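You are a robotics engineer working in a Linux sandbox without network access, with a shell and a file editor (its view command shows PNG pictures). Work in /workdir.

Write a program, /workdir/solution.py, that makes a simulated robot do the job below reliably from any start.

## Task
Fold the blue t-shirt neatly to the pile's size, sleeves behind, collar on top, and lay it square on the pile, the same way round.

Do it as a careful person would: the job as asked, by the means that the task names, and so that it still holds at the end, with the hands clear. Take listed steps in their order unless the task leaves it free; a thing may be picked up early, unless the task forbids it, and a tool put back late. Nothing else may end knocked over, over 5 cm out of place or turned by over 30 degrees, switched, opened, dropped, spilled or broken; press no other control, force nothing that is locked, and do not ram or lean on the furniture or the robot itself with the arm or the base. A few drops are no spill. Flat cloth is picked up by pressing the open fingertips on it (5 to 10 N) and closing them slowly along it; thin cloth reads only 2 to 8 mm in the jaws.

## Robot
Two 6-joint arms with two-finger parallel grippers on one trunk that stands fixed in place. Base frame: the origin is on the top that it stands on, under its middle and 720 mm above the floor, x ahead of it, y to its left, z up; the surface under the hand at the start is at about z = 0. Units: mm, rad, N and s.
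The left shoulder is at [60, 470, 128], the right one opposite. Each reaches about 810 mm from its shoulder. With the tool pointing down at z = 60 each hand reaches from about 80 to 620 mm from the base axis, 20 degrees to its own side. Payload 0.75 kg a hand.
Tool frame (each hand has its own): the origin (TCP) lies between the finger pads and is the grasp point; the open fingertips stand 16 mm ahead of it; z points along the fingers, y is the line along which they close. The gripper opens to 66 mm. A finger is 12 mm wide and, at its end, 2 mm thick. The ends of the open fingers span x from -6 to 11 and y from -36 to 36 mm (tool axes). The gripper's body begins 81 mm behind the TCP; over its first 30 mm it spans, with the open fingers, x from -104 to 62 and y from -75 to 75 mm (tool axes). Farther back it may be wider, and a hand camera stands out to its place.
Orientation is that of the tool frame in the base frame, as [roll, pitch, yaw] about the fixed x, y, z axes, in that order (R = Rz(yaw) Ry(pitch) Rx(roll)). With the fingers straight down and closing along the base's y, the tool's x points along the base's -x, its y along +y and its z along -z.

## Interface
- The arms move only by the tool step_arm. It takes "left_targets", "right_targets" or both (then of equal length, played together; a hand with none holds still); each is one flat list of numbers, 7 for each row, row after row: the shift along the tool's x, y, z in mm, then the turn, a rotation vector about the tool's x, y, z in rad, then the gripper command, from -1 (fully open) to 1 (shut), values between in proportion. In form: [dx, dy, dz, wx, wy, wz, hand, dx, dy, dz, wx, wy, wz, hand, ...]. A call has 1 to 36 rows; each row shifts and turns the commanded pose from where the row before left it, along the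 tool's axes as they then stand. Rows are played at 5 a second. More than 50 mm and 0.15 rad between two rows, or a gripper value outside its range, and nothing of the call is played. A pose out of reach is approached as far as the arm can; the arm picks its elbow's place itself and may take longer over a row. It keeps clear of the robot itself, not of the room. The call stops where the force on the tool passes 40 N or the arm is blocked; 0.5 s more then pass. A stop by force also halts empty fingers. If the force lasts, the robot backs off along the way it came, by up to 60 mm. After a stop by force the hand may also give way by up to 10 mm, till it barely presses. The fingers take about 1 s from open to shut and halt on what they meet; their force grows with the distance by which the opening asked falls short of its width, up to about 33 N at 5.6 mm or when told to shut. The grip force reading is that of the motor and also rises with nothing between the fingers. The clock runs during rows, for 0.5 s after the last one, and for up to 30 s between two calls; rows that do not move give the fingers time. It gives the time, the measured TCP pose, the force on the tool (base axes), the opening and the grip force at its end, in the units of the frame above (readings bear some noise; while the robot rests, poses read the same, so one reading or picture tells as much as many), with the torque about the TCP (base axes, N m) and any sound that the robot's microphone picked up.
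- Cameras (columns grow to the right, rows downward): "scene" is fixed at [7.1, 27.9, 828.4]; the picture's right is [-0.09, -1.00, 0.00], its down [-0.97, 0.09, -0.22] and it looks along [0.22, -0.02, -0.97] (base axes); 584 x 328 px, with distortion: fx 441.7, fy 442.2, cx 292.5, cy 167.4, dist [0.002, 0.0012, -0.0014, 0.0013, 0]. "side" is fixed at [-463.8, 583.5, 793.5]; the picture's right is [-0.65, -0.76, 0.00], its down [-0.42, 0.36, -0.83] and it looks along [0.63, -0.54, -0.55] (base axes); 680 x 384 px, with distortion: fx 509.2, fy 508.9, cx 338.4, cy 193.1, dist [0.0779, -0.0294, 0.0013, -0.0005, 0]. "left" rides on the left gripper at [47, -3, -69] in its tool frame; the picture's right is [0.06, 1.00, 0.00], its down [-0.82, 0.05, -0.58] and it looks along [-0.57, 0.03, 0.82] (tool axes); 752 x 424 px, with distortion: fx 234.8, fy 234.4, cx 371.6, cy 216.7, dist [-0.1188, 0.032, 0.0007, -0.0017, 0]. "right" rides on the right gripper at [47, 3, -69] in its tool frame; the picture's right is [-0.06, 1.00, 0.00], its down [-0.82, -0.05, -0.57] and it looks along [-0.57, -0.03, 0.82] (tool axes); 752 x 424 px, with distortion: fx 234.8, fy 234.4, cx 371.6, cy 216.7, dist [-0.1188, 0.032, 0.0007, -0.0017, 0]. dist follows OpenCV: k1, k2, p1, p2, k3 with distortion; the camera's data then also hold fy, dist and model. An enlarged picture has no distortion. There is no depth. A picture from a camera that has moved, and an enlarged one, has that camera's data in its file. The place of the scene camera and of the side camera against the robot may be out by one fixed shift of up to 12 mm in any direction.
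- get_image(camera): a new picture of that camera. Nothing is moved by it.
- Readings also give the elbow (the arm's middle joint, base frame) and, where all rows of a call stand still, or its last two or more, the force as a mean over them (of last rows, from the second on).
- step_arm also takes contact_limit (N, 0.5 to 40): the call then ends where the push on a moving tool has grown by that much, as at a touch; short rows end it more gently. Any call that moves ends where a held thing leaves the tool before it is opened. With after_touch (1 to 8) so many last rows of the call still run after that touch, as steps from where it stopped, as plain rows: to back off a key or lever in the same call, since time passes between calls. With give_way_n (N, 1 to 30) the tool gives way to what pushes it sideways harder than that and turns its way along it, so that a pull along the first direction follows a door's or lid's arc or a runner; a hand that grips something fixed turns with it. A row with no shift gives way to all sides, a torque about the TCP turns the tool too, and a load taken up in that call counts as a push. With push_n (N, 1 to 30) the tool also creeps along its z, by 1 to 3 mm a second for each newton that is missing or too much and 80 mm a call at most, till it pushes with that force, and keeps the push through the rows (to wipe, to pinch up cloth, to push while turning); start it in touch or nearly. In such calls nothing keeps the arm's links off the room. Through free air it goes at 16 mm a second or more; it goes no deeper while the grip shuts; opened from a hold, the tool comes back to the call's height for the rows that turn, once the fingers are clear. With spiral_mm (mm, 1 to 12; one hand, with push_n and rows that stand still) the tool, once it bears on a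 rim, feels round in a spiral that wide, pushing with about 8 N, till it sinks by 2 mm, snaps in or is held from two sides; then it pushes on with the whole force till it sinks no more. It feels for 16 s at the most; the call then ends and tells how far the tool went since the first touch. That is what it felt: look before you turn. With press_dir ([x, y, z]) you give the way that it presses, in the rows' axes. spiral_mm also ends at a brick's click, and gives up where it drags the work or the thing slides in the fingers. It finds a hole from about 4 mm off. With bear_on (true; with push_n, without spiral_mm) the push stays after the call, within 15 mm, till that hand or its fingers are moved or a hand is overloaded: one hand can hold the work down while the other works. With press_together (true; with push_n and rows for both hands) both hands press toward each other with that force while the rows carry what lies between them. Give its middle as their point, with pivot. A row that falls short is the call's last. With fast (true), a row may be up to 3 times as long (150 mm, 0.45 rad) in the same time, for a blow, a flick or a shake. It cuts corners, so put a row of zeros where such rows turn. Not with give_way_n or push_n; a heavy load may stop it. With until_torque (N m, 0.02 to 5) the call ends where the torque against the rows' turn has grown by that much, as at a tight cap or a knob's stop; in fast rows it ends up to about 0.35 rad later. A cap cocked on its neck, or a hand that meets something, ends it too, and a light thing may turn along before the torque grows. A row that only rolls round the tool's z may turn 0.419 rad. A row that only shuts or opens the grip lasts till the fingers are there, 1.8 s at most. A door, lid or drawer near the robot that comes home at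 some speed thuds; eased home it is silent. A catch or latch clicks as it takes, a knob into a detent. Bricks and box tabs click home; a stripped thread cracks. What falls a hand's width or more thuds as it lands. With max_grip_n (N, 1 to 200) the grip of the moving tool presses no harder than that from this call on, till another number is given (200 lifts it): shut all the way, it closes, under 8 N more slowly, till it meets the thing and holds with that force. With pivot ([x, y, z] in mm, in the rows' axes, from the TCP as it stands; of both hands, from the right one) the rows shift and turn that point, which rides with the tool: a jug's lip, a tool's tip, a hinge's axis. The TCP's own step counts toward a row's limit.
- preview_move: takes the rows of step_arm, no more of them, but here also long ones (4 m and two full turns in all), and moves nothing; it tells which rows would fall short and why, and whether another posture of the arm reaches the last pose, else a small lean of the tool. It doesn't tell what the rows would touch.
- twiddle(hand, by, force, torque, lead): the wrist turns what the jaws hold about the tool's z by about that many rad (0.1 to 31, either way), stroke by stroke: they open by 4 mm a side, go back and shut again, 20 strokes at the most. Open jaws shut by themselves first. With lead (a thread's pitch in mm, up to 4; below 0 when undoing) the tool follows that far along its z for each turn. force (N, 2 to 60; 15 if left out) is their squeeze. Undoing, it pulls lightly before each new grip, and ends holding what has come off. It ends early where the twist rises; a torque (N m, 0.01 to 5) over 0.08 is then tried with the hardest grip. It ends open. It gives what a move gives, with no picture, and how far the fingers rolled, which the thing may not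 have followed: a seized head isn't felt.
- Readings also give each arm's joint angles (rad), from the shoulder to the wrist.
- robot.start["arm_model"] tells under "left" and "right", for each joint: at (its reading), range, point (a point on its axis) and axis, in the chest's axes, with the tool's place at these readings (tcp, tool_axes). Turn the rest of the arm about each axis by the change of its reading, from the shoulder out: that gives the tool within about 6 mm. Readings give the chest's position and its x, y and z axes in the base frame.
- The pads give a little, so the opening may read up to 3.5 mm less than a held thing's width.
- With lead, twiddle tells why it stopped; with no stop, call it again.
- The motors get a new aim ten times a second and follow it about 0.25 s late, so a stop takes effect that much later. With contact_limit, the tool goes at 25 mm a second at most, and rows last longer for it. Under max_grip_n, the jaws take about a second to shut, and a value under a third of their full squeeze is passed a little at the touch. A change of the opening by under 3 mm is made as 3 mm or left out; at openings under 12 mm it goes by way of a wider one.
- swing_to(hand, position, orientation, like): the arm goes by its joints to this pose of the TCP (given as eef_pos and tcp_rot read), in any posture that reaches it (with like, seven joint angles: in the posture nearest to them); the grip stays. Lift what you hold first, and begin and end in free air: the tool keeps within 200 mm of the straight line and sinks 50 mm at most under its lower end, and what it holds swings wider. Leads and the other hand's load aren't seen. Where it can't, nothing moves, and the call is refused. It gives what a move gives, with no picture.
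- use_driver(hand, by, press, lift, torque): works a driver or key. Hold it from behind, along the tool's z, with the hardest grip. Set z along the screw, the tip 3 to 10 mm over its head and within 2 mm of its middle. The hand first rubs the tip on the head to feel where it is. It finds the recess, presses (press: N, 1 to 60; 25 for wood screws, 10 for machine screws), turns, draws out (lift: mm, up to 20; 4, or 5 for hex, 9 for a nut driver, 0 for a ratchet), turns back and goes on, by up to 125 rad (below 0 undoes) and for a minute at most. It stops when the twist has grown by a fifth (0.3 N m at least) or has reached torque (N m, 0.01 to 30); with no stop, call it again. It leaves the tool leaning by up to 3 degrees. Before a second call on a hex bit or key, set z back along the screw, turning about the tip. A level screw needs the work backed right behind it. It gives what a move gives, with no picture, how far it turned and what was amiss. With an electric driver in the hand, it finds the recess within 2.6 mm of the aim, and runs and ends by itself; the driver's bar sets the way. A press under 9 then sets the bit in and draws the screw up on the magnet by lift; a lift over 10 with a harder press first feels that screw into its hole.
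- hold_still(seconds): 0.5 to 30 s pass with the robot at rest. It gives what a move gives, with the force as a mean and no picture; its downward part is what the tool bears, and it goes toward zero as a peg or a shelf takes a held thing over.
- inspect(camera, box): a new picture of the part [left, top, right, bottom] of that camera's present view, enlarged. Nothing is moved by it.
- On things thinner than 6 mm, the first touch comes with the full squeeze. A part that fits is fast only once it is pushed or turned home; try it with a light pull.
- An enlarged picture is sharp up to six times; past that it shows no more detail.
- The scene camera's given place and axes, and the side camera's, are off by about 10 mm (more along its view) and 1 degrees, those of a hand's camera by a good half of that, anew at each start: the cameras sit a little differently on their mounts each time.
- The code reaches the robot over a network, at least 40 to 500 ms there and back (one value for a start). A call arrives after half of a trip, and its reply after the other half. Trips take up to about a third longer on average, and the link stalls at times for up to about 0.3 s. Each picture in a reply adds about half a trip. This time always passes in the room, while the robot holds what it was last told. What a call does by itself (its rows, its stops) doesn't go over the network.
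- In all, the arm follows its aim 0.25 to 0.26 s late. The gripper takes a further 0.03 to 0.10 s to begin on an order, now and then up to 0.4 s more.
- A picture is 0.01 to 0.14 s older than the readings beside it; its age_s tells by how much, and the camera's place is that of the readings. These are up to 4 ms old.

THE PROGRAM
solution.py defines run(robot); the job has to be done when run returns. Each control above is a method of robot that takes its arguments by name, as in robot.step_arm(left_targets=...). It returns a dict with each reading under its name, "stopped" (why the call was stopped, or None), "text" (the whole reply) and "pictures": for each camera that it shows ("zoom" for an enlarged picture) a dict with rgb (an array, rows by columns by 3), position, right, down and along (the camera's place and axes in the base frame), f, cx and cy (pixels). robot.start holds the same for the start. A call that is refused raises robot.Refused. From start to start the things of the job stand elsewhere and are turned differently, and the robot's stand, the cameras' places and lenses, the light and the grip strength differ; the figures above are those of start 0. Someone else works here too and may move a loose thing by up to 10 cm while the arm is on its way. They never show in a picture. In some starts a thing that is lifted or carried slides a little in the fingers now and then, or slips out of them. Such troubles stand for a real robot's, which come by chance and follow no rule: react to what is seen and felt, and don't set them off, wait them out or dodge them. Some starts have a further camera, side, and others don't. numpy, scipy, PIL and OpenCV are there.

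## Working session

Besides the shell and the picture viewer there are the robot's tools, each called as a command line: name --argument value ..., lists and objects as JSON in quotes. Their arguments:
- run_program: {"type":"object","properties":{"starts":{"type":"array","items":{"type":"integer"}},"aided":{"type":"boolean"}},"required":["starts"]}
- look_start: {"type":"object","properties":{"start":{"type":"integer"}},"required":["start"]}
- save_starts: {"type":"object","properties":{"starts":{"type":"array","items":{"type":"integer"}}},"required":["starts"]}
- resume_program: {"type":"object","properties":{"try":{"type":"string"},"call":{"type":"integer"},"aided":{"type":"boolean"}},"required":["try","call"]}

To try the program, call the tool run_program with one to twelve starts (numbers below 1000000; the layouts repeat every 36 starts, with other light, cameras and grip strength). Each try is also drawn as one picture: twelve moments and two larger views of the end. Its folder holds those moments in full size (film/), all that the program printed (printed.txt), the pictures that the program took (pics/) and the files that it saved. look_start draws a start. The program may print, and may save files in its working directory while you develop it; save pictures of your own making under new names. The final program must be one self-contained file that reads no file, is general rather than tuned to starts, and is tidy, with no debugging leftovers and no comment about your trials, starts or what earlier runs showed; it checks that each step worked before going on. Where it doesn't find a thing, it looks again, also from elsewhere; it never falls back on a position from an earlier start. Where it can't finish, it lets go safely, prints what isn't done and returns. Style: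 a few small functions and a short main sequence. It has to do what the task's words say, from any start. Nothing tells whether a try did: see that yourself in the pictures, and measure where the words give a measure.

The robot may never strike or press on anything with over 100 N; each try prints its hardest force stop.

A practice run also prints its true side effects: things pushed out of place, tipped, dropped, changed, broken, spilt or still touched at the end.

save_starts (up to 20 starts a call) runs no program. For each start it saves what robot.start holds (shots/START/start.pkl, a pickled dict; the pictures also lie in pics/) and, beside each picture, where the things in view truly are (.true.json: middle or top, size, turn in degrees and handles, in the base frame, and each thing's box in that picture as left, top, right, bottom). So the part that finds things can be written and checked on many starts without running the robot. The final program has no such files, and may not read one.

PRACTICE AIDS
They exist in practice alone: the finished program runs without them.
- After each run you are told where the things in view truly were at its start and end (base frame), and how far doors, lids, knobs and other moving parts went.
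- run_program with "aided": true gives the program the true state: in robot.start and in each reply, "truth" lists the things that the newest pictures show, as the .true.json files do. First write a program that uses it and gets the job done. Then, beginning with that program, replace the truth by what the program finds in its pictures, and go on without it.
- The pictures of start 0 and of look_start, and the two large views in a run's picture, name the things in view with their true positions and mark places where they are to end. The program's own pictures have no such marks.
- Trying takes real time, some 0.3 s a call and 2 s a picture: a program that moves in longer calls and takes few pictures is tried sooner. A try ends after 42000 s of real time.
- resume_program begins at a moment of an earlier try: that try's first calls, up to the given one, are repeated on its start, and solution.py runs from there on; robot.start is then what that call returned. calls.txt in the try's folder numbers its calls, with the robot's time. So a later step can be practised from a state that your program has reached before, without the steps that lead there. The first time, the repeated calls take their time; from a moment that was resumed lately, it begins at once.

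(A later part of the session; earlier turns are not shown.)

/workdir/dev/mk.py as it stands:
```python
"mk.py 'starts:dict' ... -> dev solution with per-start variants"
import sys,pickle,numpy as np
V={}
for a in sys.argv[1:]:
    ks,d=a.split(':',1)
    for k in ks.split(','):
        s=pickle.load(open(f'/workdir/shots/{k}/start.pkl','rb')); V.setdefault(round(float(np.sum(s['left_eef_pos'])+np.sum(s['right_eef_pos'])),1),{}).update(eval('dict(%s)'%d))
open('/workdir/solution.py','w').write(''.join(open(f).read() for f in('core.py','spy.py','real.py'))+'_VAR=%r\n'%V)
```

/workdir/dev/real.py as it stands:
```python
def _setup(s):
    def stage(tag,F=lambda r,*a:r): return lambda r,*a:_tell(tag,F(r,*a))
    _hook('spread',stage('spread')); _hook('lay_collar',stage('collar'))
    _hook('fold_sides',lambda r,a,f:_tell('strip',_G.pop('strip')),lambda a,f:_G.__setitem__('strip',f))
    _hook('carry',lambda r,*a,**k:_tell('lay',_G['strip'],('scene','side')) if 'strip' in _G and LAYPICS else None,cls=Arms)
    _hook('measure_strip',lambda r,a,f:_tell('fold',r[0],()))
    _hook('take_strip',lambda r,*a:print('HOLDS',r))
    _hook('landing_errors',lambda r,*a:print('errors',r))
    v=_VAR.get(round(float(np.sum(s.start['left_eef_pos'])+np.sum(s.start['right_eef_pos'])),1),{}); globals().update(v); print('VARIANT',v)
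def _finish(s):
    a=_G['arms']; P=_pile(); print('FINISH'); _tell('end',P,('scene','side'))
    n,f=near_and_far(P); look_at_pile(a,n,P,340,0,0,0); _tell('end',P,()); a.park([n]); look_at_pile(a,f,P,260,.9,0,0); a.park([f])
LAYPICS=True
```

```bash
cd /workdir/dev; sed -n 330,600p core.py
```

```text
        holding = [hand for hand in HANDS if self.goal[hand][6] == SHUT]
        if holding:
            with suppress(Trouble):
                self.move({hand: aim(z=min(self.goal[hand][2], 90)) for hand in holding}, step=30)
            self.let_go(holding)

    def press_and_shut(self, hands, force):
        """Press the open fingertips down and shut them, a second time if the squeeze has stayed weak."""
        down = np.mean([self.pose(hand)[1].inv().apply([0, 0, -1]) for hand in hands], 0)
        self.move(dict({hand: aim() for hand in hands}, rows=7), {hand: aim(jaws=SHUT) for hand in hands},
                  push_n=force, press_dir=(down / np.linalg.norm(down)).tolist(), max_grip_n=25)
        for hand in hands:
            self.goal[hand][2] = self.pose(hand)[0][2]
        weak = [hand for hand in hands if self.readings[hand + "_grip_force"] < 15]
        if weak:
            self.move(dict({hand: aim() for hand in weak}, rows=2), max_grip_n=18)

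    def pinch(self, goals, what, thickness=1, force=7, farther=3):
        """Pinch up the cloth under the goals. A grip thinner than thickness is spread out again and tried harder."""
        goals = {hand: levelled(hand, goal) for hand, goal in goals.items()}
        for attempt in range(4):
            self.move(dict(goals, rows=3), step=25)
            self.move({hand: aim(goal[:2] + unit(goal[3]) * farther * attempt) for hand, goal in goals.items()},
                      {hand: aim(z=23) for hand in goals}, step=10)
            self.press_and_shut(goals, force + 2 * attempt)
            goals = {hand: goal for hand, goal in goals.items()
                     if not self.holds(hand) or (self.opening(hand) < thickness and attempt < 2)}
            if not goals:
                return
            self.open_jaws({hand: goal[6] for hand, goal in goals.items()})
        raise Trouble("the fingers got no hold of " + what)

    def carry(self, *legs, step=45):
        """Move, and check that every hand that held the shirt still does."""
        holding = [hand for hand in HANDS if self.goal[hand][6] == SHUT]
        self.move(*legs, step=step)
        if not all(self.holds(hand) for hand in holding):
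            raise Trouble("the shirt slipped out of the fingers")


# ---------------------------------------------------------------- seeing

def project(camera, points):
    rays = np.asarray(points, float) - camera["position"]
    depth = np.maximum(rays @ camera["along"], 1e-3)
    x, y = rays @ camera["right"] / depth, rays @ camera["down"] / depth
    k1, k2, p1, p2 = camera["dist"][:4]
    r2 = np.minimum(x * x + y * y, 9)
    gain = 1 + k1 * r2 + k2 * r2 * r2
    return np.stack([camera["f"] * (x * gain + 2 * p1 * x * y + p2 * (r2 + 2 * x * x)) + camera["cx"],
                     camera["fy"] * (y * gain + p1 * (r2 + 2 * y * y) + 2 * p2 * x * y) + camera["cy"]], -1)


def blue(view):
    """+1 on the shirt and -1 off it, with the table as the measure of grey. Glare goes with what it blends into."""
    r, g, b = np.log(view.rgb + 12).transpose(2, 0, 1)
    b, g, white = b - r, g - r, view.rgb.min(2)
    glare = white > 0.8 * np.percentile(white, 99.9)
    table = (np.abs(b + 0.12) < 0.24) & (np.abs(g - 0.42 * b) < 0.08) & (white > 50) & ~glare
    if table.any():
        b, g = b - np.percentile(b[table], 35), g - np.percentile(g[table], 35)
    shirt = binary_erosion((b > 0.33) & (g > 0.12) & (b > g), iterations=2)
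    other = ~binary_fill_holes(binary_dilation(glare | ((b > 0.22) & (g > 0.06) & (b > g))))
    return np.where(cv2.watershed(np.uint8(view.rgb), np.int32(shirt + 2 * other)) == 1, 1, -1)


def blue_or_glare(view):
    return np.where(view.rgb[..., 2] > 0.95 * view.rgb.max(), 1, blue(view))


def pale(view):
    """Up to +1 where it is lighter and greener than round about, like the pile's top, and down to -1."""
    rgb = cv2.blur(view.rgb, (3, 3))
    light = np.log((rgb.min(2) + 20) / (265 - rgb.min(2))) + rgb @ np.float32([-1, 2, -1]) / 50
    around = np.ones([int(56 * view.camera["f"] / (view.camera["position"][2] - view.z)) | 1] * 2)
    high = cv2.dilate(np.where(view.clear, light, -9), around)
    low = cv2.erode(np.where(view.clear, light, 9), around)
    return np.clip(2 * (2 * light - high - low) / (np.abs(high - low) + 0.5), -1, 1)


def fingertips(pose, opening):
    return pose[0] + pose[1].apply([(6, side * opening / 2, 16) for side in (-1, 1)])


def mount_error(camera, pose, grey, known):
    """How far a hand's camera sits from its given place, judged by where the dark open fingertips stand in grey,
    the sum of its pictures. While that is unclear, the known value remains."""
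    tips, found = fingertips(pose, OPEN), []
    for side, tip in zip((-1, 1), project(camera, tips)):
        wedge = np.ones((61, 61), np.float32)
        cv2.fillPoly(wedge, [np.array([(0, 0), (60, 21), (60, 70), (14, 70), (-3, 22)]) * (side, 1) + (30, 20)], 0)
        around = cv2.getRectSubPix(grey, (141, 141), (tip[0], tip[1] + 10))
        _, score, _, at = cv2.minMaxLoc(cv2.matchTemplate(around, wedge, cv2.TM_CCOEFF_NORMED))
        if score < 0.7:
            return known
        found.append(tip + at - 40)
    best = least_squares(lambda shift: (project(camera, tips - pose[1].apply(shift)) - found).ravel(), np.zeros(3))
    return best.x if np.abs(best.fun).max() < 4 else known


class View:
    """A new picture, read on a level plane: +1 on the colour sought, -1 off it, 0 where it does not tell."""

    def __init__(self, arms, name, colour, z):
        self.name, self.z = name, z
        self.camera = self.picture = arms.robot.get_image(camera=name)["pictures"][name]
        self.rgb = cv2.GaussianBlur(self.picture["rgb"].astype(np.float32), (0, 0), 0.8)
        self.clear = np.ones(self.rgb.shape[:2], np.uint8)
        if name in HANDS:
            self.read_pose = arms.read_pose(name)
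            if arms.opening(name) > OPEN - 2:
                arms.greys[name] += self.rgb.mean(2)
                arms.mounts[name] = mount_error(self.picture, self.read_pose, arms.greys[name], arms.mounts[name])
            self.place_camera(arms)
            finger = np.array([(-16, -16), (10, -12), (330, 30), (450, 30), (450, 330), (60, 330), (-18, 25)])
            for side, tip in zip((-1, 1), project(self.camera, fingertips(arms.pose(name), arms.opening(name)))):
                cv2.fillPoly(self.clear, [np.int32(tip + finger * (side, 1))], 0)
        self.evidence = np.float32(colour(self) * self.clear)

    def place_camera(self, arms):
        """Allow for what is known by now of the joints' offsets and of the camera's mount."""
        position, rotation = displaced(self.name, self.read_pose, arms.offsets[self.name])
        turn = rotation * self.read_pose[1].inv()
        axes = {axis: turn.apply(self.picture[axis]) for axis in ("right", "down", "along")}
        from_tool = turn.apply(self.picture["position"] - self.read_pose[0]) + rotation.apply(arms.mounts[self.name])
        self.camera = dict(self.picture, position=position + from_tool, **axes)

    def __call__(self, xy):
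        pixels = project(self.camera, np.concatenate([xy, np.full_like(xy[..., :1], self.z)], -1))
        return cv2.remap(self.evidence, pixels.astype(np.float32), None, cv2.INTER_LINEAR)


def square(half, cell):
    line = np.arange(-int(half / cell), int(half / cell) + 1) * float(cell)
    return np.stack(np.meshgrid(line, line), -1)


def fit(view, outline, frame, spot, size, reach, span, cell=2):
    """Shift frame by up to reach and turn it by up to span till the outline, within size of its
    point spot, suits the view best. Gives that frame and the share of the outline that agrees."""
    grid = square(max(size), cell)
    inside = np.zeros(grid.shape[:2], np.uint8)
    cv2.fillPoly(inside, [np.int32(((np.array(outline) - spot) / cell + len(grid) // 2) * 16)], 1, shift=4)
    depth = cell * (cv2.distanceTransform(inside, cv2.DIST_L2, 5) - cv2.distanceTransform(1 - inside, cv2.DIST_L2, 5))
    window = np.clip(3 - 3 * np.linalg.norm(grid / size, axis=2), 0, 1)
    weights = np.float32(np.sign(depth) * np.exp(-(np.clip(depth, -99, 99) / 22) ** 2) * window)
    best, search = (frame, -1), square(max(size) + reach, cell) + spot
    for turn in np.linspace(-span, span, 2 * int(span / 0.045) + 1):
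        tried = frame.pinned(spot, frame.at(spot), turn)
        scores = cv2.matchTemplate(view(tried.at(search)), weights, cv2.TM_CCORR) / np.abs(weights).sum()
        _, score, _, at = cv2.minMaxLoc(scores)
        if score > best[1]:
            best = tried.pinned(spot, tried.at(spot + (np.array(at) - len(scores) // 2) * cell)), score
    return best


def edge(view, start, way, reach=150):
    """The distance from start along way at which the colour ends."""
    distances = np.arange(0.0, reach)
    band = start + distances[:, None, None] * way + np.arange(-12, 13, 3)[:, None] * left_of(way)
    return distances[np.argmax(np.cumsum(view(band).mean(1)))]


def home_in(arms, hand, grip, frame):
    """Bring a hand down over a grip, fitting its outline anew on the way; gives the goal for the pinch.
    If the outline is lost, the hand starts again from higher up and searches more widely."""
    for highest, first_doubt in ((150, grip.doubt), (240, np.add(grip.doubt, (60, 0.3)))):
        arms.rise([hand], highest)
        for z, doubt in ((highest, first_doubt), (105, (26, 0.15)), (62, (12, 0))):
            facing = frame.at(grip.facing) - frame.origin
            arms.move({hand: aim(frame.at(grip.spot), z, heading(facing), facing * grip.lean, OPEN)})
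            seen, score = fit(View(arms, hand, blue, grip.z), grip.outline, frame, grip.spot, grip.size, *doubt)
            if score < 0.4:
                break
            frame = seen
        else:
            return aim(frame.at(grip.point), 45, heading(facing), facing * grip.lean, grip.jaws)
    raise Trouble(grip.name + " was not found")


def look_down(arms, hand, point, along, colour, z, height):
    """The view of a point on the level z from a hand that faces along or against the given way."""
    facing = unit(wrap(heading(along), heading(point - ARM_ROOT[hand][:2]), np.pi))
    arms.rise([hand], z + 75)
    arms.move({hand: aim(point + (32 - 0.21 * height) * facing, max(z + height, arms.goal[hand][2]),
                         heading(facing), (0, 0), OPEN)}, {hand: aim(z=z + height)})
    return View(arms, hand, colour, z)


def middle_across(arms, hand, point, along, height=60):
    """The middle of the folded shirt beside point, its width there and the view."""
    view = look_down(arms, hand, point, along, blue, 8, height)
    left, right = (edge(view, point, side * left_of(along)) for side in (1, -1))
    return point + left_of(along) * (left - right) / 2, left + right, view


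def find_end(arms, hand, tip, out):
    """The middle of the folded shirt's end that points along out."""
    for height in (140, 75):
        middle, _, view = middle_across(arms, hand, tip - 35 * out, out, height)
        tip = middle + out * (edge(view, middle - 30 * out, out) - 30)
    return tip


def find_heap(arms):
    """The crumpled shirt's frame, as the first camera that sees it well has it."""
    for name in ("scene", *HANDS):
        view = View(arms, name, blue, 12)
        heap, score = fit(view, HEAP, Frame((100, 0), np.pi / 2), (120, -15), (190, 150), 300, np.pi, 4)
        if score > 0.5:
            return heap
    raise Trouble("the crumpled shirt was not found")


def fit_pile(view, frame, reach, span):
    return fit(view, PILE, frame, (0, 0), (170, 190), reach, span, 4)


def look_at_pile(arms, hand, pile, distance, outward, sideways, turn, colour=pale, z=RIM_LEVEL):
    """Aim a hand's camera at the pile and give its view."""
    out = unit(heading(pile.origin - ARM_ROOT[hand][:2]))
    yaw = heading(out) + turn * SIDE[hand]
    lean = outward * out + sideways * SIDE[hand] * left_of(out) - 0.19 * unit(yaw)
    tcp = (*pile.origin, RIM_LEVEL) - orientation(lean, yaw).apply((47 - 0.19 * distance, 0, 0.98 * distance - 69))
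    arms.move({hand: aim(tcp[:2], tcp[2], yaw, lean, OPEN)})
    return View(arms, hand, colour, z)


def near_and_far(pile):
    return HANDS if pile.origin[1] > 0 else HANDS[::-1]


def rim_equations(view, seen, pile):
    """For each clear bit of the rim: its factors for the arm's offsets and the pile's x, y and turn, and its gap."""
    bits = [(a + (b - a) * share, left_of(unit(heading(b - a)))) for a, b in zip(RIM, RIM[1:])
            for share in np.linspace(0, 1, 2 * int(np.linalg.norm(b - a) / 12) + 1)[1::2]]
    (rim, outward), steps = map(np.array, zip(*bits)), np.arange(-12, 12.1, 0.5)
    sums = np.cumsum(view(seen.at(rim[:, None, :2] + outward[:, None] * (steps[:, None] - 0.25))), 1)
    found = np.c_[seen.at(rim[:, :2] + outward * steps[sums.argmax(1), None]), [view.z] * len(rim)]
    rim, outward = np.c_[pile.at(rim[:, :2]), rim[:, 2]], outward @ [pile.u, pile.v]
    rays = found - view.camera["position"]
    normals = np.c_[outward, -(rays[:, :2] * outward).sum(1) / rays[:, 2]]
    shifts = [np.cross(axis, found - point) for point, axis in zip(*joints(view.name, *view.read_pose))]
    shifts += [(-1, 0, 0), (0, -1, 0), np.cross(rim - (*pile.origin, 0), (0, 0, 1)), rim - found]
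    clear = (sums.max(1) - np.maximum(sums[:, -1], 0) > 6) & (normals[:, 2] > 0)
    return np.transpose([(normals * shift).sum(1) for shift in shifts])[clear]


def adjust(arms, pile, fits):
    """Alter the joints' offsets and the pile's place so that the fits of all views agree, outliers apart."""
    rows = []
    for view, seen in fits:
        own = rim_equations(view, seen, pile)
        rows.append(np.c_[own[:, :8] * (view.name == "left"), own[:, :8] * (view.name == "right"), own[:, 8:]])
    factors, gaps = np.vstack(rows)[:, :-1], np.vstack(rows)[:, -1]
    stiffness = np.diag((4 / np.r_[USUAL_OFFSETS, USUAL_OFFSETS, 100, 100, 1]) ** 2)
    pull, weights = stiffness @ np.r_[arms.offsets["left"], arms.offsets["right"], 0, 0, 0], 1
    for _ in range(10):
        change = np.linalg.solve(factors.T * weights @ factors + stiffness, factors.T * weights @ gaps - pull)
        weights = 1 / (1 + ((gaps - factors @ change) / 2.5) ** 2)
    arms.offsets = {"left": arms.offsets["left"] + change[:8], "right": arms.offsets["right"] + change[8:16]}
    return Frame(pile.origin + change[16:18], pile.angle + change[18])


def reconcile(arms, views, pile):
    """The pile's place by all views, which also settle which end is the collar."""
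    pile = max(pile, Frame(pile.origin, pile.angle + np.pi),
               key=lambda frame: sum(fit_pile(view, frame, 90, 0.25)[1] for view in views))
    for doubt in ((90, 0.25), (30, 0.1), (8, 0)):
        fits = [(view, *fit_pile(view, pile, *doubt)) for view in views]
        pile = adjust(arms, pile, [(view, seen) for view, seen, score in fits if score > 0.2])
```

```bash
cd /workdir/dev; sed -n 600,870p core.py
```

```text
        pile = adjust(arms, pile, [(view, seen) for view, seen, score in fits if score > 0.2])
        for view in views:
            view.place_camera(arms)
    return pile


def survey(arms, pile):
    """Look at the pile from many postures of both arms; this gives its place and the offsets of their joints."""
    views = []
    for hand, plan in zip(near_and_far(pile), (NEAR_VIEWS, FAR_VIEWS)):
        views += [look_at_pile(arms, hand, pile, *how) for how in plan]
        arms.park([hand])
    return reconcile(arms, views, pile)


def pile_guesses(arms):
    """Likely places of the pile as the parked hands and the scene camera see them, the best first."""
    fits = [fit_pile(View(arms, name, pale, RIM_LEVEL), Frame((200, 230 * side), 0), 140, np.pi)
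            for hand, side in SIDE.items() for name in (hand, "scene")]
    return [frame for frame, _ in sorted(fits, key=lambda found: -found[1])]


def find_pile(arms):
    """The pile's frame, with v toward its collar."""
    for guess in pile_guesses(arms):
        hand = near_and_far(guess)[0]
        pile, score = fit_pile(look_at_pile(arms, hand, guess, *NEAR_VIEWS[0]), guess, 120, np.pi)
        if score > 0.33:
            return survey(arms, pile)
        arms.park([hand])
    raise Trouble("the pile was not found")


def check_pile(arms, pile):
    """The pile's place, found anew if it has been moved."""
    hand = near_and_far(pile)[0]
    seen, score = fit_pile(look_at_pile(arms, hand, pile, *NEAR_VIEWS[0]), pile, 120, 0.5)
    arms.park([hand])
    stayed = score > 0.25 and np.abs(pile.inside(seen.at(RIM[:, :2])) - RIM[:, :2]).max() < 13
    return pile if stayed else find_pile(arms)


# ---------------------------------------------------------------- folding

def take(arms, frame, thickness=1, **grips):
    """Find and pinch the grips that are named for the hands, looking first where frame has them.
    If they do not agree with each other, the shirt has been moved in between and they are sought anew."""
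    for _ in range(3):
        goals = {hand: home_in(arms, hand, grip, frame) for hand, grip in grips.items()}
        shifts = [goals[hand][:2] - frame.at(grip.point) for hand, grip in grips.items()]
        if np.linalg.norm(shifts[-1] - shifts[0]) < 45:
            break
        frame = Frame(frame.origin + shifts[-1], frame.angle, frame.flip)
    arms.pinch(goals, " and ".join(grip.name for grip in grips.values()), thickness)


def spread(arms, way):
    """Let the shirt hang by its cuffs and lay it face up with the hem toward x * way; the left hand lets go.
    Gives the frame in which the hem is to be expected."""
    x, y, early, last = (330, 95, (-48, -44), 175) if way > 0 else (160, 130, (40, 10), 140)

    def hold(back, half, z, lean, **pace):
        return dict({hand: aim((x - way * back, y + side * half), z, -side * np.pi / 2, (0, -side * lean))
                     for hand, side in SIDE.items()}, **pace)

    arms.carry(dict({hand: aim(z=100) for hand in HANDS}, step=30), hold(way * (x - 270), 160, 280, 0.5),
               hold(way * (x - 270), 215, 420, 0.6))
    arms.carry(hold(early[0], 220, 415, 0.6), hold(early[1], 228, 365, 0.5, step=25), hold(0, 228, 320, 0.4, step=15))
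    left_x = max(190, x - 225 * way)
    arms.carry(hold(90, 228, 260, 0.4),
               dict(left=aim((left_x, y + 228), last, lean=(0, -0.3)),
                    right=aim((max(135, x - 225 * way), y - 228), last)),
               dict(left=aim((left_x, y + 210), 150 if way > 0 else 70)))
    arms.let_go(["left"])
    arms.move(dict(left=aim((280, y + 170), 300, jaws=OPEN)))
    return Frame((0, 0), np.pi / 2 * (1 - way), way).pinned(HEM.point, (311, -40) if way > 0 else (174, 48))


def lay_collar(arms, way):
    """Hang the shirt by cuff and hem and lay its collar part flat; the right hand lets go. The cloth between the
    hands stays a little slack, or the collar would buckle. Gives the frame in which the shoulder is to be expected."""
    y = -200 if way > 0 else 0
    if way > 0:
        path = [((-70, 182, 519), (-70, -90, 430)), ((-89, 171, 472), (-85, -112, 405), 25),
                ((-164, 164, 412), (-160, -120, 345), 20), ((0, 332, 142), (180, 120, 70), 35)]
    else:
        path = [((-70, 215, 530), (-70, -90, 430)), ((-165, 198, 480), (-160, -120, 405), 25),
                ((-140, 216, 365), (-130, -100, 290), 35), ((-20, 360, 150), (160, 105, 70), 35)]

    def hold(hem, cuff, step=45):
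        return dict({hand: aim((282 + way * ahead, y + left), z, yaw, (0, 0)) for hand, (ahead, left, z), yaw
                     in zip(HANDS, (hem, cuff), (-np.pi / 2, np.pi / 2 * (1 + way)))}, step=step)

    arms.carry(dict(left=aim(z=100), right=aim(z=200), step=30),
               dict(left=aim((270 + 40 * way, y + 170), 400, -np.pi / 2 * (1 + way / 2), (0, -0.3)),
                    right=aim((270 - 40 * way, y - 70), 300, np.pi / 2 * (1 + way / 2), (0, 0.2))),
               hold(*path[0]), hold(*path[1]))
    arms.carry(hold(*path[2]), hold(*path[3]))
    arms.let_go(["right"])
    return Frame((0, 0), 1.6 + 0.25 * way, way).pinned(SHOULDER.point, (282 + 74 * way, y + 50 - 4 * way))


def free_place(pile, way):
    """Where the long folded strip can lie clear of the pile, in reach of both hands."""
    angle, middle, shift = (1.47, (287, -85), (0, -1)) if way > 0 else (2.1, (290, 55), (0.3, 1))
    rim = pile.at(square(1, 0.2).reshape(-1, 2) * (95, 112))
    for distance in range(0, 200, 5):
        strip = Frame(middle + distance * np.array(shift), angle, way)
        if (np.abs(strip.inside(rim)) > (139, 223)).any(1).all():
            return strip.pinned((0, STRIP_LENGTH / 2), strip.origin)
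    raise Trouble("there is no room beside the pile")


def landing_errors(arms, strip):
    """For each hand: how much farther along u than planned the first side's edge has come to lie."""
    planned = {"right": (63 - 5 * strip.flip, 112), "left": (-27 - 5 * strip.flip, 400)}
    return {hand: np.clip(edge(View(arms, hand, blue, 3), strip.at((u - 35, v)), strip.u, 70) - 35, -20, 20)
            for hand, (u, v) in planned.items()}


def fold_sides(arms, strip):
    """Hang the shirt by one side and lay it down to and fro, so that both sides come to lie under it.
    The way back follows where the first side has landed; if that is short, the strip is made narrower."""
    errors, narrower = dict.fromkeys(HANDS, 0), {"right": 5.5 + 3.5 * strip.flip, "left": 3 + 3 * strip.flip}

    def hold(u, z, lean=0.0, **pace):
        """The wider pinch at the hem has used up more cloth, so that hand keeps nearer to where the cloth lands."""
        places = {"right": (u, SHOULDER.point[1] - 3, z), "left": (u - 14 * lean, HEM.point[1] + 7, z - 10 + 20 * lean)}
        goals, hanging = {}, min(z / 187, 1)
        for hand, (u, v, z) in places.items():
            facing, less = -strip.v * SIDE[hand], narrower[hand] - min(errors[hand], 0) / 2
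            goals[hand] = aim(strip.at((u + 0.9 * errors[hand] - less * (1 - hanging), v)), z - less * hanging,
                              heading(facing), 0.15 * facing - lean * strip.u)
        return dict(goals, **pace)

    y = arms.goal["left"][1]
    arms.carry(dict(left=aim(z=200), right=aim(z=100), step=30),
               dict(left=aim((280, y - 12), 390, -np.pi / 2, (0, -0.2)),
                    right=aim((280, y - 382), 390, np.pi / 2, (0, 0.2))),
               hold(131, 369))
    arms.carry(hold(131, 369, rows=3), hold(27, 304), step=30)
    arms.carry(hold(-73, 226), hold(-104, 191), step=30)
    errors = landing_errors(arms, strip)
    arms.carry(hold(-107, 187), hold(-87, 177), hold(-50, 152, 0.1), hold(4, 120, 0.3), hold(44, 90, 0.5), step=25)
    arms.carry(hold(77, 54, 0.5), hold(92, 26, 0.5, step=12), step=25)
    arms.let_go(HANDS, away=strip.u * 12)


def measure_strip(arms, strip):
    """The strip's frame, with its origin where it is to be doubled, and its width there."""
    collar = find_end(arms, "right", strip.at((0, 4)), -strip.v)
    arms.park(["right"])
    hem = find_end(arms, "left", strip.at((0, STRIP_LENGTH)), strip.v)
    if abs(np.linalg.norm(hem - collar) - STRIP_LENGTH) > 70:
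        raise Trouble("the shirt does not lie flat with its sides folded")
    along = unit(heading(hem - collar))
    expected = collar + along * (FOLDED_LENGTH - 2)
    middle, width, _ = middle_across(arms, "left", expected, along)
    arms.park(["left"])
    if abs(width - STRIP_WIDTH) > 30:
        middle, width = expected, STRIP_WIDTH
    return Frame(middle, heading(-along)), width


def astride(frame, holds, v, z, lifted=0.0, jaws=KEEP, **pace):
    """Goals for both hands, facing each other across the v axis of frame and shifted together into reach.
    holds has the u of each hand's fingertips and its lean; the second hand leans more if it has to make room.
    As the strip is lifted (0 to 1), both lean farther inward, which keeps its sides from swinging open."""
    goals, least = {}, 0
    for hand, (u, lean) in holds.items():
        inward = -np.sign(u) * frame.u
        goals[hand] = aim(frame.at((u, v)), z, heading(inward), inward * max(lean + 0.2 * lifted, least), jaws)
        taken = nearest_lean(hand, goals[hand])
        goals[hand][:3] += tilt(taken).apply((0, 0, TO_TIPS))
        least = 1.2 - taken @ inward
    shift = sum(into_reach(hand, goal[:2], goal[2]) for hand, goal in goals.items())
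    for goal in goals.values():
        goal[:2] += shift
    return dict(goals, **pace)


def take_strip(arms, fold, width, way, near, far):
    """Pinch the strip where each side lies under it. The hand from the pile's side leans as little as lets it face
    squarely across. Gives the holds as they have come out, drawn a little apart."""
    half = 42.5 - 1.25 * way + np.clip(0.15 * (width - STRIP_WIDTH), -0.5, 2.5)
    for lean in (0.31, 0.37, 0.43, 0.49, 0.55):
        holds = {far: (-half, 0.89), near: (half, lean)}
        goals = astride(fold, holds, 0, 32, jaws=62)
        if abs(wrap(levelled(near, goals[near])[3] - goals[near][3])) < 0.1:
            break
    arms.move(astride(fold, holds, 0, 190), astride(fold, holds, 0, 70))
    arms.pinch(goals, "the strip", thickness=4.2, force=9, farther=-5)
    for hand, (u, lean) in holds.items():
        position, rotation = arms.pose(hand)
        holds[hand] = fold.inside((position + rotation.apply((0, 0, TO_TIPS)))[:2])[0] + 3 * np.sign(u), lean
    return holds


def against_swing(pile, holds, high, way):
    """The pile's frame, turned about its folded end against the swing of the hanging collar end. That goes toward
    the side that was folded last, or away from the far hand if that has to lean more for the sake of its reach."""
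    far, folded_end = near_and_far(pile)[1], (0, -FOLDED_LENGTH / 2)
    goal = astride(pile, holds, 154, high, 1)[far]
    more_lean = (nearest_lean(far, goal) - goal[4:6]) @ pile.u
    return pile.pinned(folded_end, pile.at(folded_end), np.interp(more_lean, (0, 0.25), (-0.03 * way, 0.045)))


def lay_on_pile(arms, fold, width, pile, way):
    """Lift the strip across its middle, so that it hangs doubled, and lay it down from the collar on."""
    holds, high = take_strip(arms, fold, width, way, *near_and_far(pile)), PILE_TOP + FOLDED_LENGTH + 14
    pile = against_swing(pile, holds, high, way)
    first, last, turn = fold.at((0, 110 if pile.v[0] > 0 else 0)), pile.at((0, 154)), wrap(pile.angle - fold.angle)
    arms.carry(astride(fold, holds, 10, 82, step=25),
               *[astride(Frame(first + (last - first) * share, fold.angle + turn * share), holds, 0, high, share)
                 for share in np.linspace(0, 1, 5)], step=30)
    for v, z, lifted in ((152, 221, 1), (139, 208, 1), (80, 176, 1), (-20, 81, 0.6), (-77, 37, 0), (-94, 26, 0)):
        arms.true_up_together()
        arms.carry(astride(pile, holds, v, PILE_TOP + z, lifted, rows=3), step=25)
    arms.let_go(HANDS, away=-pile.v * 15)


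def misfit(view, pile):
    """By how much the folded shirt's edges and size differ from the pile's at the most."""
    differences = []
    for way, size in zip((pile.u, pile.v), PILE_SIZE):
        starts = pile.origin + np.outer((-55, 0, 55), left_of(way))
        gaps = [max(edge(view, start, side * way) for start in starts) - size / 2 for side in (-1, 1)]
        differences += [*gaps, sum(gaps)]
    return np.abs(differences).max()


def check_result(arms, pile):
    """Look at the folded shirt from above, a second time in case it is overexposed."""
    arms.park()
    for colour in (blue, blue_or_glare):
        if misfit(look_at_pile(arms, near_and_far(pile)[0], pile, *NEAR_VIEWS[0], colour, PILE_TOP + 15), pile) <= 25:
            return
    raise Trouble("the shirt does not lie within 25 mm of the pile's size and edges")


def fold_shirt(arms):
    """The whole job. way is 1 where the shirt's hem is to be spread away from the robot, and -1 where toward it."""
    arms.park()
    pile = find_pile(arms)
    heap = find_heap(arms)
    way = -np.sign(heap.u[1])
    take(arms, heap, left=CUFFS[int(way < 0)], right=CUFFS[int(way > 0)])
    take(arms, spread(arms, way), thickness=2.65, left=HEM)
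    take(arms, lay_collar(arms, way), right=SHOULDER)
    strip = free_place(pile, way)
    fold_sides(arms, strip)
    fold, width = measure_strip(arms, strip)
    pile = check_pile(arms, pile)
    lay_on_pile(arms, fold, width, pile, way)
    check_result(arms, pile)


def run(robot):
    arms = Arms(robot)
    try:
        fold_shirt(arms)
    except (Trouble, robot.Refused) as trouble:
        print("Not done:", trouble)
        with suppress(Trouble, robot.Refused):
            arms.put_down()
    with suppress(Trouble, robot.Refused):
        arms.park()
```

```bash
cd /workdir/dev; python3 mk.py; time python3 fake.py 4 2>/dev/null | tail -5; grep -c CRASH /tmp/log.txt; tail -8 /tmp/log.txt
```

```text
0
152 _finish.park wall 0 clock 170.0 
    l cmd [213. 371. 319.] off [-0.7  2.5 -0.5] rot [ 0.  -0.   0.1] tilt 13 cross -0 F [0.3, -0.3, -0.3] w 66.0 gf 0
153 _finish.look_at_pile wall 0 clock 172.7 
    r cmd [144.  93. 175.] off [-2.1 -0.3 -5.3] rot [-0.2  0.7  0.1] tilt 41 cross 1 F [0.5, -0.2, -0.3] w 66.0 gf 0
155 _finish.park wall 0 clock 175.6 
    r cmd [ 215. -370.  324.] off [-0.2 -2.8  3.6] rot [-0.6  0.1 -0.1] tilt 12 cross -1 F [0.5, -0.2, -0.3] w 66.0 gf 0
WARN lay_on_pile/poler:-22 lay_on_pile/basel:-14
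total wall 4
real	0m4.654s
user	0m4.619s
sys	0m0.184s
```

```bash
cd /workdir/dev; python3 fake.py 1 2>/dev/null >/dev/null; grep -c CRASH /tmp/log.txt; cp core.py ../solution.py; python3 -m pyflakes ../solution.py 2>&1 | head; df -h /workdir | tail -1; du -sh /workdir; ls /workdir
```

```text
0
python3.13: No module named pyflakes
/dev/vda        252G  5.4G   76G   7% /
3.5G	/workdir
dev
pics
runs
shots
solution.py
start0
view
```

run_program --starts '[400,401,402,403,404,405,406,407,408,409,410,411]' --aided false

```text
start 400: the program ran to its end; ended at 191 s after 122 calls; force stops 0; side effects: none; picture: runs/046_start400/film.png
truly, at the start (base frame, mm): blue t-shirt middle [202.0, -61.0, 25.0], its own corners (two of the hem, then the upper outer ends) [[240.0, -75.0, 2.0], [199.0, -27.0, 39.0], [178.0, 46.0, 18.0], [255.0, -166.0, 1.0]], the middle of its top edge [82.0, -9.0, 5.0], 22% lying open; folded t-shirt middle [163.0, 210.0, 31.0], turned 91.0 degrees; folded t-shirt middle [153.0, 206.0, 10.0], turned 88.0 degrees
truly, at the end (base frame, mm): blue t-shirt middle [175.0, 213.0, 56.0], its own corners (two of the hem, then the upper outer ends) [[99.0, 171.0, 47.0], [124.0, 264.0, 51.0], [114.0, 231.0, 44.0], [107.0, 240.0, 58.0]], the middle of its top edge [48.0, 224.0, 43.0], 30% lying open; folded t-shirt middle [163.0, 210.0, 31.0], turned 91.0 degrees; folded t-shirt middle [153.0, 206.0, 10.0], turned 88.0 degrees

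start 401: the program ran to its end; ended at 192 s after 125 calls; force stops 0; side effects: none; picture: runs/046_start401/film.png
truly, at the start (base frame, mm): blue t-shirt middle [161.0, -160.0, 25.0], its own corners (two of the hem, then the upper outer ends) [[201.0, -168.0, 2.0], [153.0, -126.0, 39.0], [122.0, -58.0, 18.0], [229.0, -255.0, 1.0]], the middle of its top edge [34.0, -127.0, 5.0], 23% lying open; folded t-shirt middle [140.0, 219.0, 31.0], turned 62.0 degrees; folded t-shirt middle [132.0, 216.0, 10.0], turned 59.0 degrees
truly, at the end (base frame, mm): blue t-shirt middle [149.0, 209.0, 57.0], its own corners (two of the hem, then the upper outer ends) [[46.0, 186.0, 53.0], [121.0, 285.0, 52.0], [86.0, 269.0, 43.0], [111.0, 248.0, 64.0]], the middle of its top edge [22.0, 229.0, 43.0], 31% lying open; folded t-shirt middle [140.0, 219.0, 31.0], turned 62.0 degrees; folded t-shirt middle [132.0, 216.0, 10.0], turned 59.0 degrees

start 402: the program ran to its end; ended at 213 s after 122 calls; force stops 0; side effects: none; picture: runs/046_start402/film.png
truly, at the start (base frame, mm): blue t-shirt middle [249.0, 71.0, 25.0], its own corners (two of the hem, then the upper outer ends) [[211.0, 84.0, 2.0], [254.0, 37.0, 38.0], [274.0, -36.0, 18.0], [193.0, 174.0, 1.0]], the middle of its top edge [371.0, 23.0, 5.0], 23% lying open; folded t-shirt middle [192.0, -247.0, 31.0], turned -81.0 degrees; folded t-shirt middle [203.0, -236.0, 10.0], turned -84.0 degrees
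truly, at the end (base frame, mm): blue t-shirt middle [178.0, -250.0, 58.0], its own corners (two of the hem, then the upper outer ends) [[263.0, -188.0, 46.0], [230.0, -325.0, 52.0], [240.0, -213.0, 66.0], [246.0, -244.0, 43.0]], the middle of its top edge [296.0, -226.0, 43.0], 28% lying open; folded t-shirt middle [192.0, -247.0, 31.0], turned -81.0 degrees; folded t-shirt middle [203.0, -236.0, 10.0], turned -84.0 degrees

start 403: the program ran to its end; ended at 217 s after 122 calls; force stops 0; side effects: none; picture: runs/046_start403/film.png
truly, at the start (base frame, mm): blue t-shirt middle [247.0, 34.0, 25.0], its own corners (two of the hem, then the upper outer ends) [[206.0, 35.0, 2.0], [260.0, 2.0, 39.0], [302.0, -60.0, 18.0], [164.0, 117.0, 1.0]], the middle of its top edge [377.0, 22.0, 5.0], 22% lying open; folded t-shirt middle [250.0, -294.0, 31.0], turned -67.0 degrees; folded t-shirt middle [258.0, -287.0, 10.0], turned -69.0 degrees
truly, at the end (base frame, mm): blue t-shirt middle [239.0, -300.0, 59.0], its own corners (two of the hem, then the upper outer ends) [[281.0, -251.0, 50.0], [287.0, -312.0, 50.0], [300.0, -252.0, 56.0], [274.0, -302.0, 44.0]], the middle of its top edge [353.0, -251.0, 43.0], 28% lying open; folded t-shirt middle [250.0, -294.0, 31.0], turned -67.0 degrees; folded t-shirt middle [258.0, -287.0, 10.0], turned -69.0 degrees

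start 404: the program ran to its end; ended at 236 s after 122 calls; force stops 0; side effects: none; picture: runs/046_start404/film.png
truly, at the start (base frame, mm): blue t-shirt middle [259.0, 81.0, 25.0], its own corners (two of the hem, then the upper outer ends) [[220.0, 91.0, 2.0], [266.0, 47.0, 39.0], [295.0, -22.0, 18.0], [194.0, 179.0, 1.0]], the middle of its top edge [385.0, 43.0, 5.0], 23% lying open; folded t-shirt middle [224.0, -260.0, 31.0], turned -60.0 degrees; folded t-shirt middle [229.0, -255.0, 10.0], turned -62.0 degrees
truly, at the end (base frame, mm): blue t-shirt middle [210.0, -266.0, 57.0], its own corners (two of the hem, then the upper outer ends) [[255.0, -212.0, 46.0], [270.0, -262.0, 50.0], [244.0, -198.0, 62.0], [267.0, -247.0, 44.0]], the middle of its top edge [321.0, -211.0, 43.0], 29% lying open; folded t-shirt middle [223.0, -260.0, 31.0], turned -60.0 degrees; folded t-shirt middle [229.0, -255.0, 10.0], turned -62.0 degrees

start 405: the program ran to its end; ended at 192 s after 122 calls; force stops 0; side effects: none; picture: runs/046_start405/film.png
truly, at the start (base frame, mm): blue t-shirt middle [189.0, -71.0, 25.0], its own corners (two of the hem, then the upper outer ends) [[225.0, -91.0, 2.0], [192.0, -36.0, 39.0], [183.0, 38.0, 18.0], [225.0, -182.0, 1.0]], the middle of its top edge [79.0, -1.0, 5.0], 23% lying open; folded t-shirt middle [170.0, 185.0, 31.0], turned 89.0 degrees; folded t-shirt middle [160.0, 183.0, 10.0], turned 87.0 degrees
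truly, at the end (base frame, mm): blue t-shirt middle [180.0, 188.0, 58.0], its own corners (two of the hem, then the upper outer ends) [[104.0, 141.0, 43.0], [134.0, 235.0, 59.0], [135.0, 198.0, 43.0], [108.0, 216.0, 56.0]], the middle of its top edge [57.0, 202.0, 43.0], 29% lying open; folded t-shirt middle [170.0, 185.0, 31.0], turned 89.0 degrees; folded t-shirt middle [160.0, 183.0, 10.0], turned 87.0 degrees

start 406: the program ran to its end; ended at 199 s after 122 calls; force stops 0; side effects: none; picture: runs/046_start406/film.png
truly, at the start (base frame, mm): blue t-shirt middle [193.0, -71.0, 25.0], its own corners (two of the hem, then the upper outer ends) [[223.0, -99.0, 2.0], [204.0, -38.0, 39.0], [212.0, 36.0, 18.0], [203.0, -188.0, 1.0]], the middle of its top edge [102.0, 23.0, 5.0], 23% lying open; folded t-shirt middle [231.0, 267.0, 31.0], turned 85.0 degrees; folded t-shirt middle [221.0, 268.0, 10.0], turned 82.0 degrees
truly, at the end (base frame, mm): blue t-shirt middle [248.0, 269.0, 60.0], its own corners (two of the hem, then the upper outer ends) [[189.0, 234.0, 48.0], [199.0, 300.0, 46.0], [190.0, 300.0, 44.0], [189.0, 300.0, 57.0]], the middle of its top edge [130.0, 273.0, 43.0], 28% lying open; folded t-shirt middle [231.0, 267.0, 31.0], turned 85.0 degrees; folded t-shirt middle [221.0, 268.0, 10.0], turned 82.0 degrees

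start 407: the program ran to its end; ended at 207 s after 125 calls; force stops 0; side effects: none; picture: runs/046_start407/film.png
truly, at the start (base frame, mm): blue t-shirt middle [199.0, -123.0, 25.0], its own corners (two of the hem, then the upper outer ends) [[228.0, -151.0, 2.0], [210.0, -90.0, 39.0], [221.0, -16.0, 18.0], [205.0, -240.0, 1.0]], the middle of its top edge [110.0, -26.0, 5.0], 23% lying open; folded t-shirt middle [127.0, 233.0, 31.0], turned 117.0 degrees; folded t-shirt middle [121.0, 228.0, 10.0], turned 115.0 degrees
truly, at the end (base frame, mm): blue t-shirt middle [136.0, 240.0, 58.0], its own corners (two of the hem, then the upper outer ends) [[74.0, 160.0, 47.0], [71.0, 252.0, 50.0], [67.0, 251.0, 49.0], [66.0, 233.0, 62.0]], the middle of its top edge [37.0, 171.0, 43.0], 30% lying open; folded t-shirt middle [127.0, 233.0, 31.0], turned 117.0 degrees; folded t-shirt middle [121.0, 228.0, 10.0], turned 115.0 degrees

start 408: the program ran to its end; ended at 196 s after 122 calls; force stops 0; side effects: none; picture: runs/046_start408/film.png
truly, at the start (base frame, mm): blue t-shirt middle [253.0, 76.0, 25.0], its own corners (two of the hem, then the upper outer ends) [[213.0, 73.0, 2.0], [270.0, 45.0, 39.0], [318.0, -13.0, 18.0], [164.0, 151.0, 1.0]], the middle of its top edge [385.0, 76.0, 5.0], 23% lying open; folded t-shirt middle [144.0, -208.0, 31.0], turned -112.0 degrees; folded t-shirt middle [153.0, -204.0, 10.0], turned -115.0 degrees
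truly, at the end (base frame, mm): blue t-shirt middle [137.0, -205.0, 58.0], its own corners (two of the hem, then the upper outer ends) [[199.0, -206.0, 47.0], [173.0, -272.0, 54.0], [212.0, -208.0, 56.0], [192.0, -222.0, 43.0]], the middle of its top edge [252.0, -258.0, 40.0], 29% lying open; folded t-shirt middle [144.0, -208.0, 31.0], turned -112.0 degrees; folded t-shirt middle [153.0, -204.0, 10.0], turned -115.0 degrees

start 409: the program ran to its end; ended at 195 s after 122 calls; force stops 0; side effects: none; picture: runs/046_start409/film.png
truly, at the start (base frame, mm): blue t-shirt middle [146.0, 108.0, 25.0], its own corners (two of the hem, then the upper outer ends) [[107.0, 117.0, 2.0], [154.0, 74.0, 39.0], [183.0, 5.0, 18.0], [80.0, 205.0, 1.0]], the middle of its top edge [272.0, 72.0, 5.0], 23% lying open; folded t-shirt middle [201.0, -182.0, 31.0], turned -57.0 degrees; folded t-shirt middle [206.0, -177.0, 10.0], turned -60.0 degrees
truly, at the end (base frame, mm): blue t-shirt middle [196.0, -189.0, 57.0], its own corners (two of the hem, then the upper outer ends) [[228.0, -102.0, 46.0], [272.0, -205.0, 51.0], [242.0, -134.0, 67.0], [264.0, -166.0, 44.0]], the middle of its top edge [299.0, -124.0, 42.0], 30% lying open; folded t-shirt middle [200.0, -182.0, 31.0], turned -57.0 degrees; folded t-shirt middle [206.0, -177.0, 10.0], turned -60.0 degrees

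start 410: the program ran to its end; ended at 202 s after 123 calls; force stops 0; side effects: none; picture: runs/046_start410/film.png
truly, at the start (base frame, mm): blue t-shirt middle [200.0, 67.0, 25.0], its own corners (two of the hem, then the upper outer ends) [[171.0, 96.0, 2.0], [188.0, 34.0, 38.0], [176.0, -40.0, 18.0], [196.0, 184.0, 1.0]], the middle of its top edge [287.0, -31.0, 5.0], 22% lying open; folded t-shirt middle [169.0, -223.0, 31.0], turned -71.0 degrees; folded t-shirt middle [178.0, -213.0, 10.0], turned -73.0 degrees
truly, at the end (base frame, mm): blue t-shirt middle [156.0, -232.0, 56.0], its own corners (two of the hem, then the upper outer ends) [[210.0, -170.0, 49.0], [232.0, -263.0, 56.0], [227.0, -203.0, 51.0], [214.0, -255.0, 52.0]], the middle of its top edge [272.0, -188.0, 43.0], 30% lying open; folded t-shirt middle [169.0, -223.0, 31.0], turned -71.0 degrees; folded t-shirt middle [178.0, -213.0, 10.0], turned -73.0 degrees

start 411: the program ran to its end; ended at 227 s after 122 calls; force stops 0; side effects: none; picture: runs/046_start411/film.png
truly, at the start (base frame, mm): blue t-shirt middle [254.0, 67.0, 25.0], its own corners (two of the hem, then the upper outer ends) [[213.0, 66.0, 2.0], [269.0, 36.0, 39.0], [315.0, -24.0, 18.0], [167.0, 145.0, 1.0]], the middle of its top edge [385.0, 62.0, 5.0], 22% lying open; folded t-shirt middle [186.0, -252.0, 31.0], turned -91.0 degrees; folded t-shirt middle [196.0, -251.0, 10.0], turned -94.0 degrees
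truly, at the end (base frame, mm): blue t-shirt middle [180.0, -253.0, 56.0], its own corners (two of the hem, then the upper outer ends) [[256.0, -211.0, 44.0], [235.0, -295.0, 57.0], [234.0, -205.0, 68.0], [241.0, -272.0, 43.0]], the middle of its top edge [304.0, -259.0, 40.0], 29% lying open; folded t-shirt middle [186.0, -252.0, 31.0], turned -91.0 degrees; folded t-shirt middle [196.0, -251.0, 10.0], turned -94.0 degrees
```

```bash
cd /workdir; for d in runs/046_*; do echo $d $(cat $d/printed.txt); done; ls runs/046_start400 runs/046_start400/pics runs/046_start400/film; cat $(ls runs/046_start400/pics/*.json | tail -1); cat dev/endv.py; cat dev/pk.py; cat dev/sv.py
```

```text
runs/046_start400
runs/046_start401
runs/046_start402
runs/046_start403
runs/046_start404
runs/046_start405
runs/046_start406
runs/046_start407
runs/046_start408
runs/046_start409
runs/046_start410
runs/046_start411
runs/046_start400:
calls.txt
film
film.png
pics
printed.txt
solution.py

runs/046_start400/film:
00_0s.png
01_5s.png
02_25s.png
03_39s.png
04_55s.png
05_66s.png
06_82s.png
07_98s.png
08_121s.png
09_136s.png
10_168s.png
11_191s.png

runs/046_start400/pics:
000_left.json
000_left.png
000_right.json
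000_right.png
000_scene.json
000_scene.png
000_side.json
000_side.png
002_left.json
002_left.png
003_scene.json
003_scene.png
004_right.json
004_right.png
005_scene.json
005_scene.png
007_left.json
007_left.png
009_left.json
009_left.png
012_left.json
012_left.png
014_left.json
014_left.png
017_left.json
017_left.png
019_left.json
019_left.png
023_right.json
023_right.png
026_right.json
026_right.png
028_right.json
028_right.png
030_right.json
030_right.png
033_right.json
033_right.png
035_scene.json
035_scene.png
037_left.json
037_left.png
039_left.json
039_left.png
042_left.json
042_left.png
044_right.json
044_right.png
046_right.json
046_right.png
048_right.json
048_right.png
065_left.json
065_left.png
067_left.json
067_left.png
069_left.json
069_left.png
084_right.json
084_right.png
086_right.json
086_right.png
088_right.json
088_right.png
097_right.json
097_right.png
098_left.json
098_left.png
106_right.json
106_right.png
108_right.json
108_right.png
113_left.json
113_left.png
115_left.json
115_left.png
117_left.json
117_left.png
122_left.json
122_left.png
144_left.json
144_left.png
{"position": [155.0, 205.1, 369.6], "right": [0.9148, 0.3995, 0.0602], "down": [0.3373, -0.8371, 0.4307], "along": [0.2224, -0.3737, -0.9005], "f": 234.8, "cx": 371.6, "cy": 216.7, "fy": 234.4, "dist": [-0.1188, 0.032, 0.0007, -0.0017, 0], "model": "radial", "age_s": 0.025}from off import *
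run=sys.argv[1]; ims=[];lab=[]
for d in sorted(glob.glob(f'/workdir/runs/{run}_*'),key=lambda d:int(d.split('start')[-1])):
    k=d.split('start')[-1]
    if len(sys.argv)>2 and k not in sys.argv[2].split(','): continue
    P=pics(run,k); L=pickle.load(open(d+'/log.pkl','rb')); S=Still(); O=[e[1] for e in L if e[0]=='offsets']
    if O: S.offsets=O[-1]
    Q=[p for p in P if '_finish' in p[0] and p[1] in HANDS]
    if not Q: continue
    for p in P[2:16]:
        if p[1]==Q[0][1]: S.view(p,blue,0)
    F=pile_of(P[::-1]) or Frame(*[e[1:] for e in L if e[0]=='pile'][-1]); V=S.view(Q[0],blue,55); im=rect(V.camera,F,55,160,.8)
    cv2.rectangle(im,(200-118,200-143),(200+118,200+143),(0,0,255),1); ims.append(im); lab.append(k)
sheet(ims,4,'/workdir/view/a.png',lab,1)
from off import *
import re
# packet's outline from the last overhead picture, in the true pile frame
def packet(run,k):
    d=f'/workdir/runs/{run}_start{k}'; P=pics(run,k); L=pickle.load(open(d+'/log.pkl','rb')); S=Still(); O=[e[1] for e in L if e[0]=='offsets']
    if O: S.offsets=O[-1]
    Q=[p for p in P if ('_finish' in p[0] or 'check_result' in p[0]) and p[1] in HANDS]
    if not Q: return
    Q=[p for p in Q if '_finish' in p[0]] or Q
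    for p in P[2:16]:
        if p[1]==Q[0][1]: S.view(p,blue,0)
    F=pile_of(P[::-1]) or Frame(*[e[1:] for e in L if e[0]=='pile'][-1]); V=S.view(Q[0],blue,55)
    E=np.array([[edge(V,F.at((0,v)),s*F.u) for s in(-1,1)] for v in(-85,-40,0,40,60,78)])
    ends=[edge(V,F.at((0,0)),-F.v),edge(V,F.at((0,0)),F.v)]
    return E,ends,F
if __name__=='__main__':
  for run in sys.argv[1:]:
    for d in sorted(glob.glob(f'/workdir/runs/{run}_*'),key=lambda d:int(d.split('start')[-1])):
        k=d.split('start')[-1]; r=packet(run,k)
        if not r: continue
        E,ends,F=r; T=open(d+'/log.txt').read(); w=[int(float(x)) for x in re.findall(r'WIDTH ([\d.]+)',T)]
        print(run,k.rjust(3),'AB'[int(F.v[0]<0)],'strip',[w[1],w[4],w[3]] if len(w)>4 else w,'widths',E.sum(1).astype(int),'extent',E.max(0).astype(int),int(E.max(0).sum()),'ends',np.int32(ends),int(sum(ends)))
from off import *
# sv.py run : slanted end views (far hand), enlarged
run=sys.argv[1]; ims=[];lab=[]
for d in sorted(glob.glob(f'/workdir/runs/{run}_*'),key=lambda d:int(d.split('start')[-1])):
    k=d.split('start')[-1]
    if len(sys.argv)>2 and k not in sys.argv[2].split(','): continue
    P=pics(run,k); Q=[p for p in P if '_finish' in p[0] and p[1] in HANDS]
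    if len(Q)<2: continue
    c=rgb(Q[1][2]); F=pile_of(P[::-1]); x,y=project(c,(*F.origin,45)); im=cv2.getRectSubPix(c['rgb'][...,::-1].copy(),(300,210),(x,y))
    ims.append(cv2.resize(im[::-1,::-1],(400,280),interpolation=cv2.INTER_CUBIC)); lab.append(k)
sheet(ims,4,'/workdir/view/a.png',lab,1)
```

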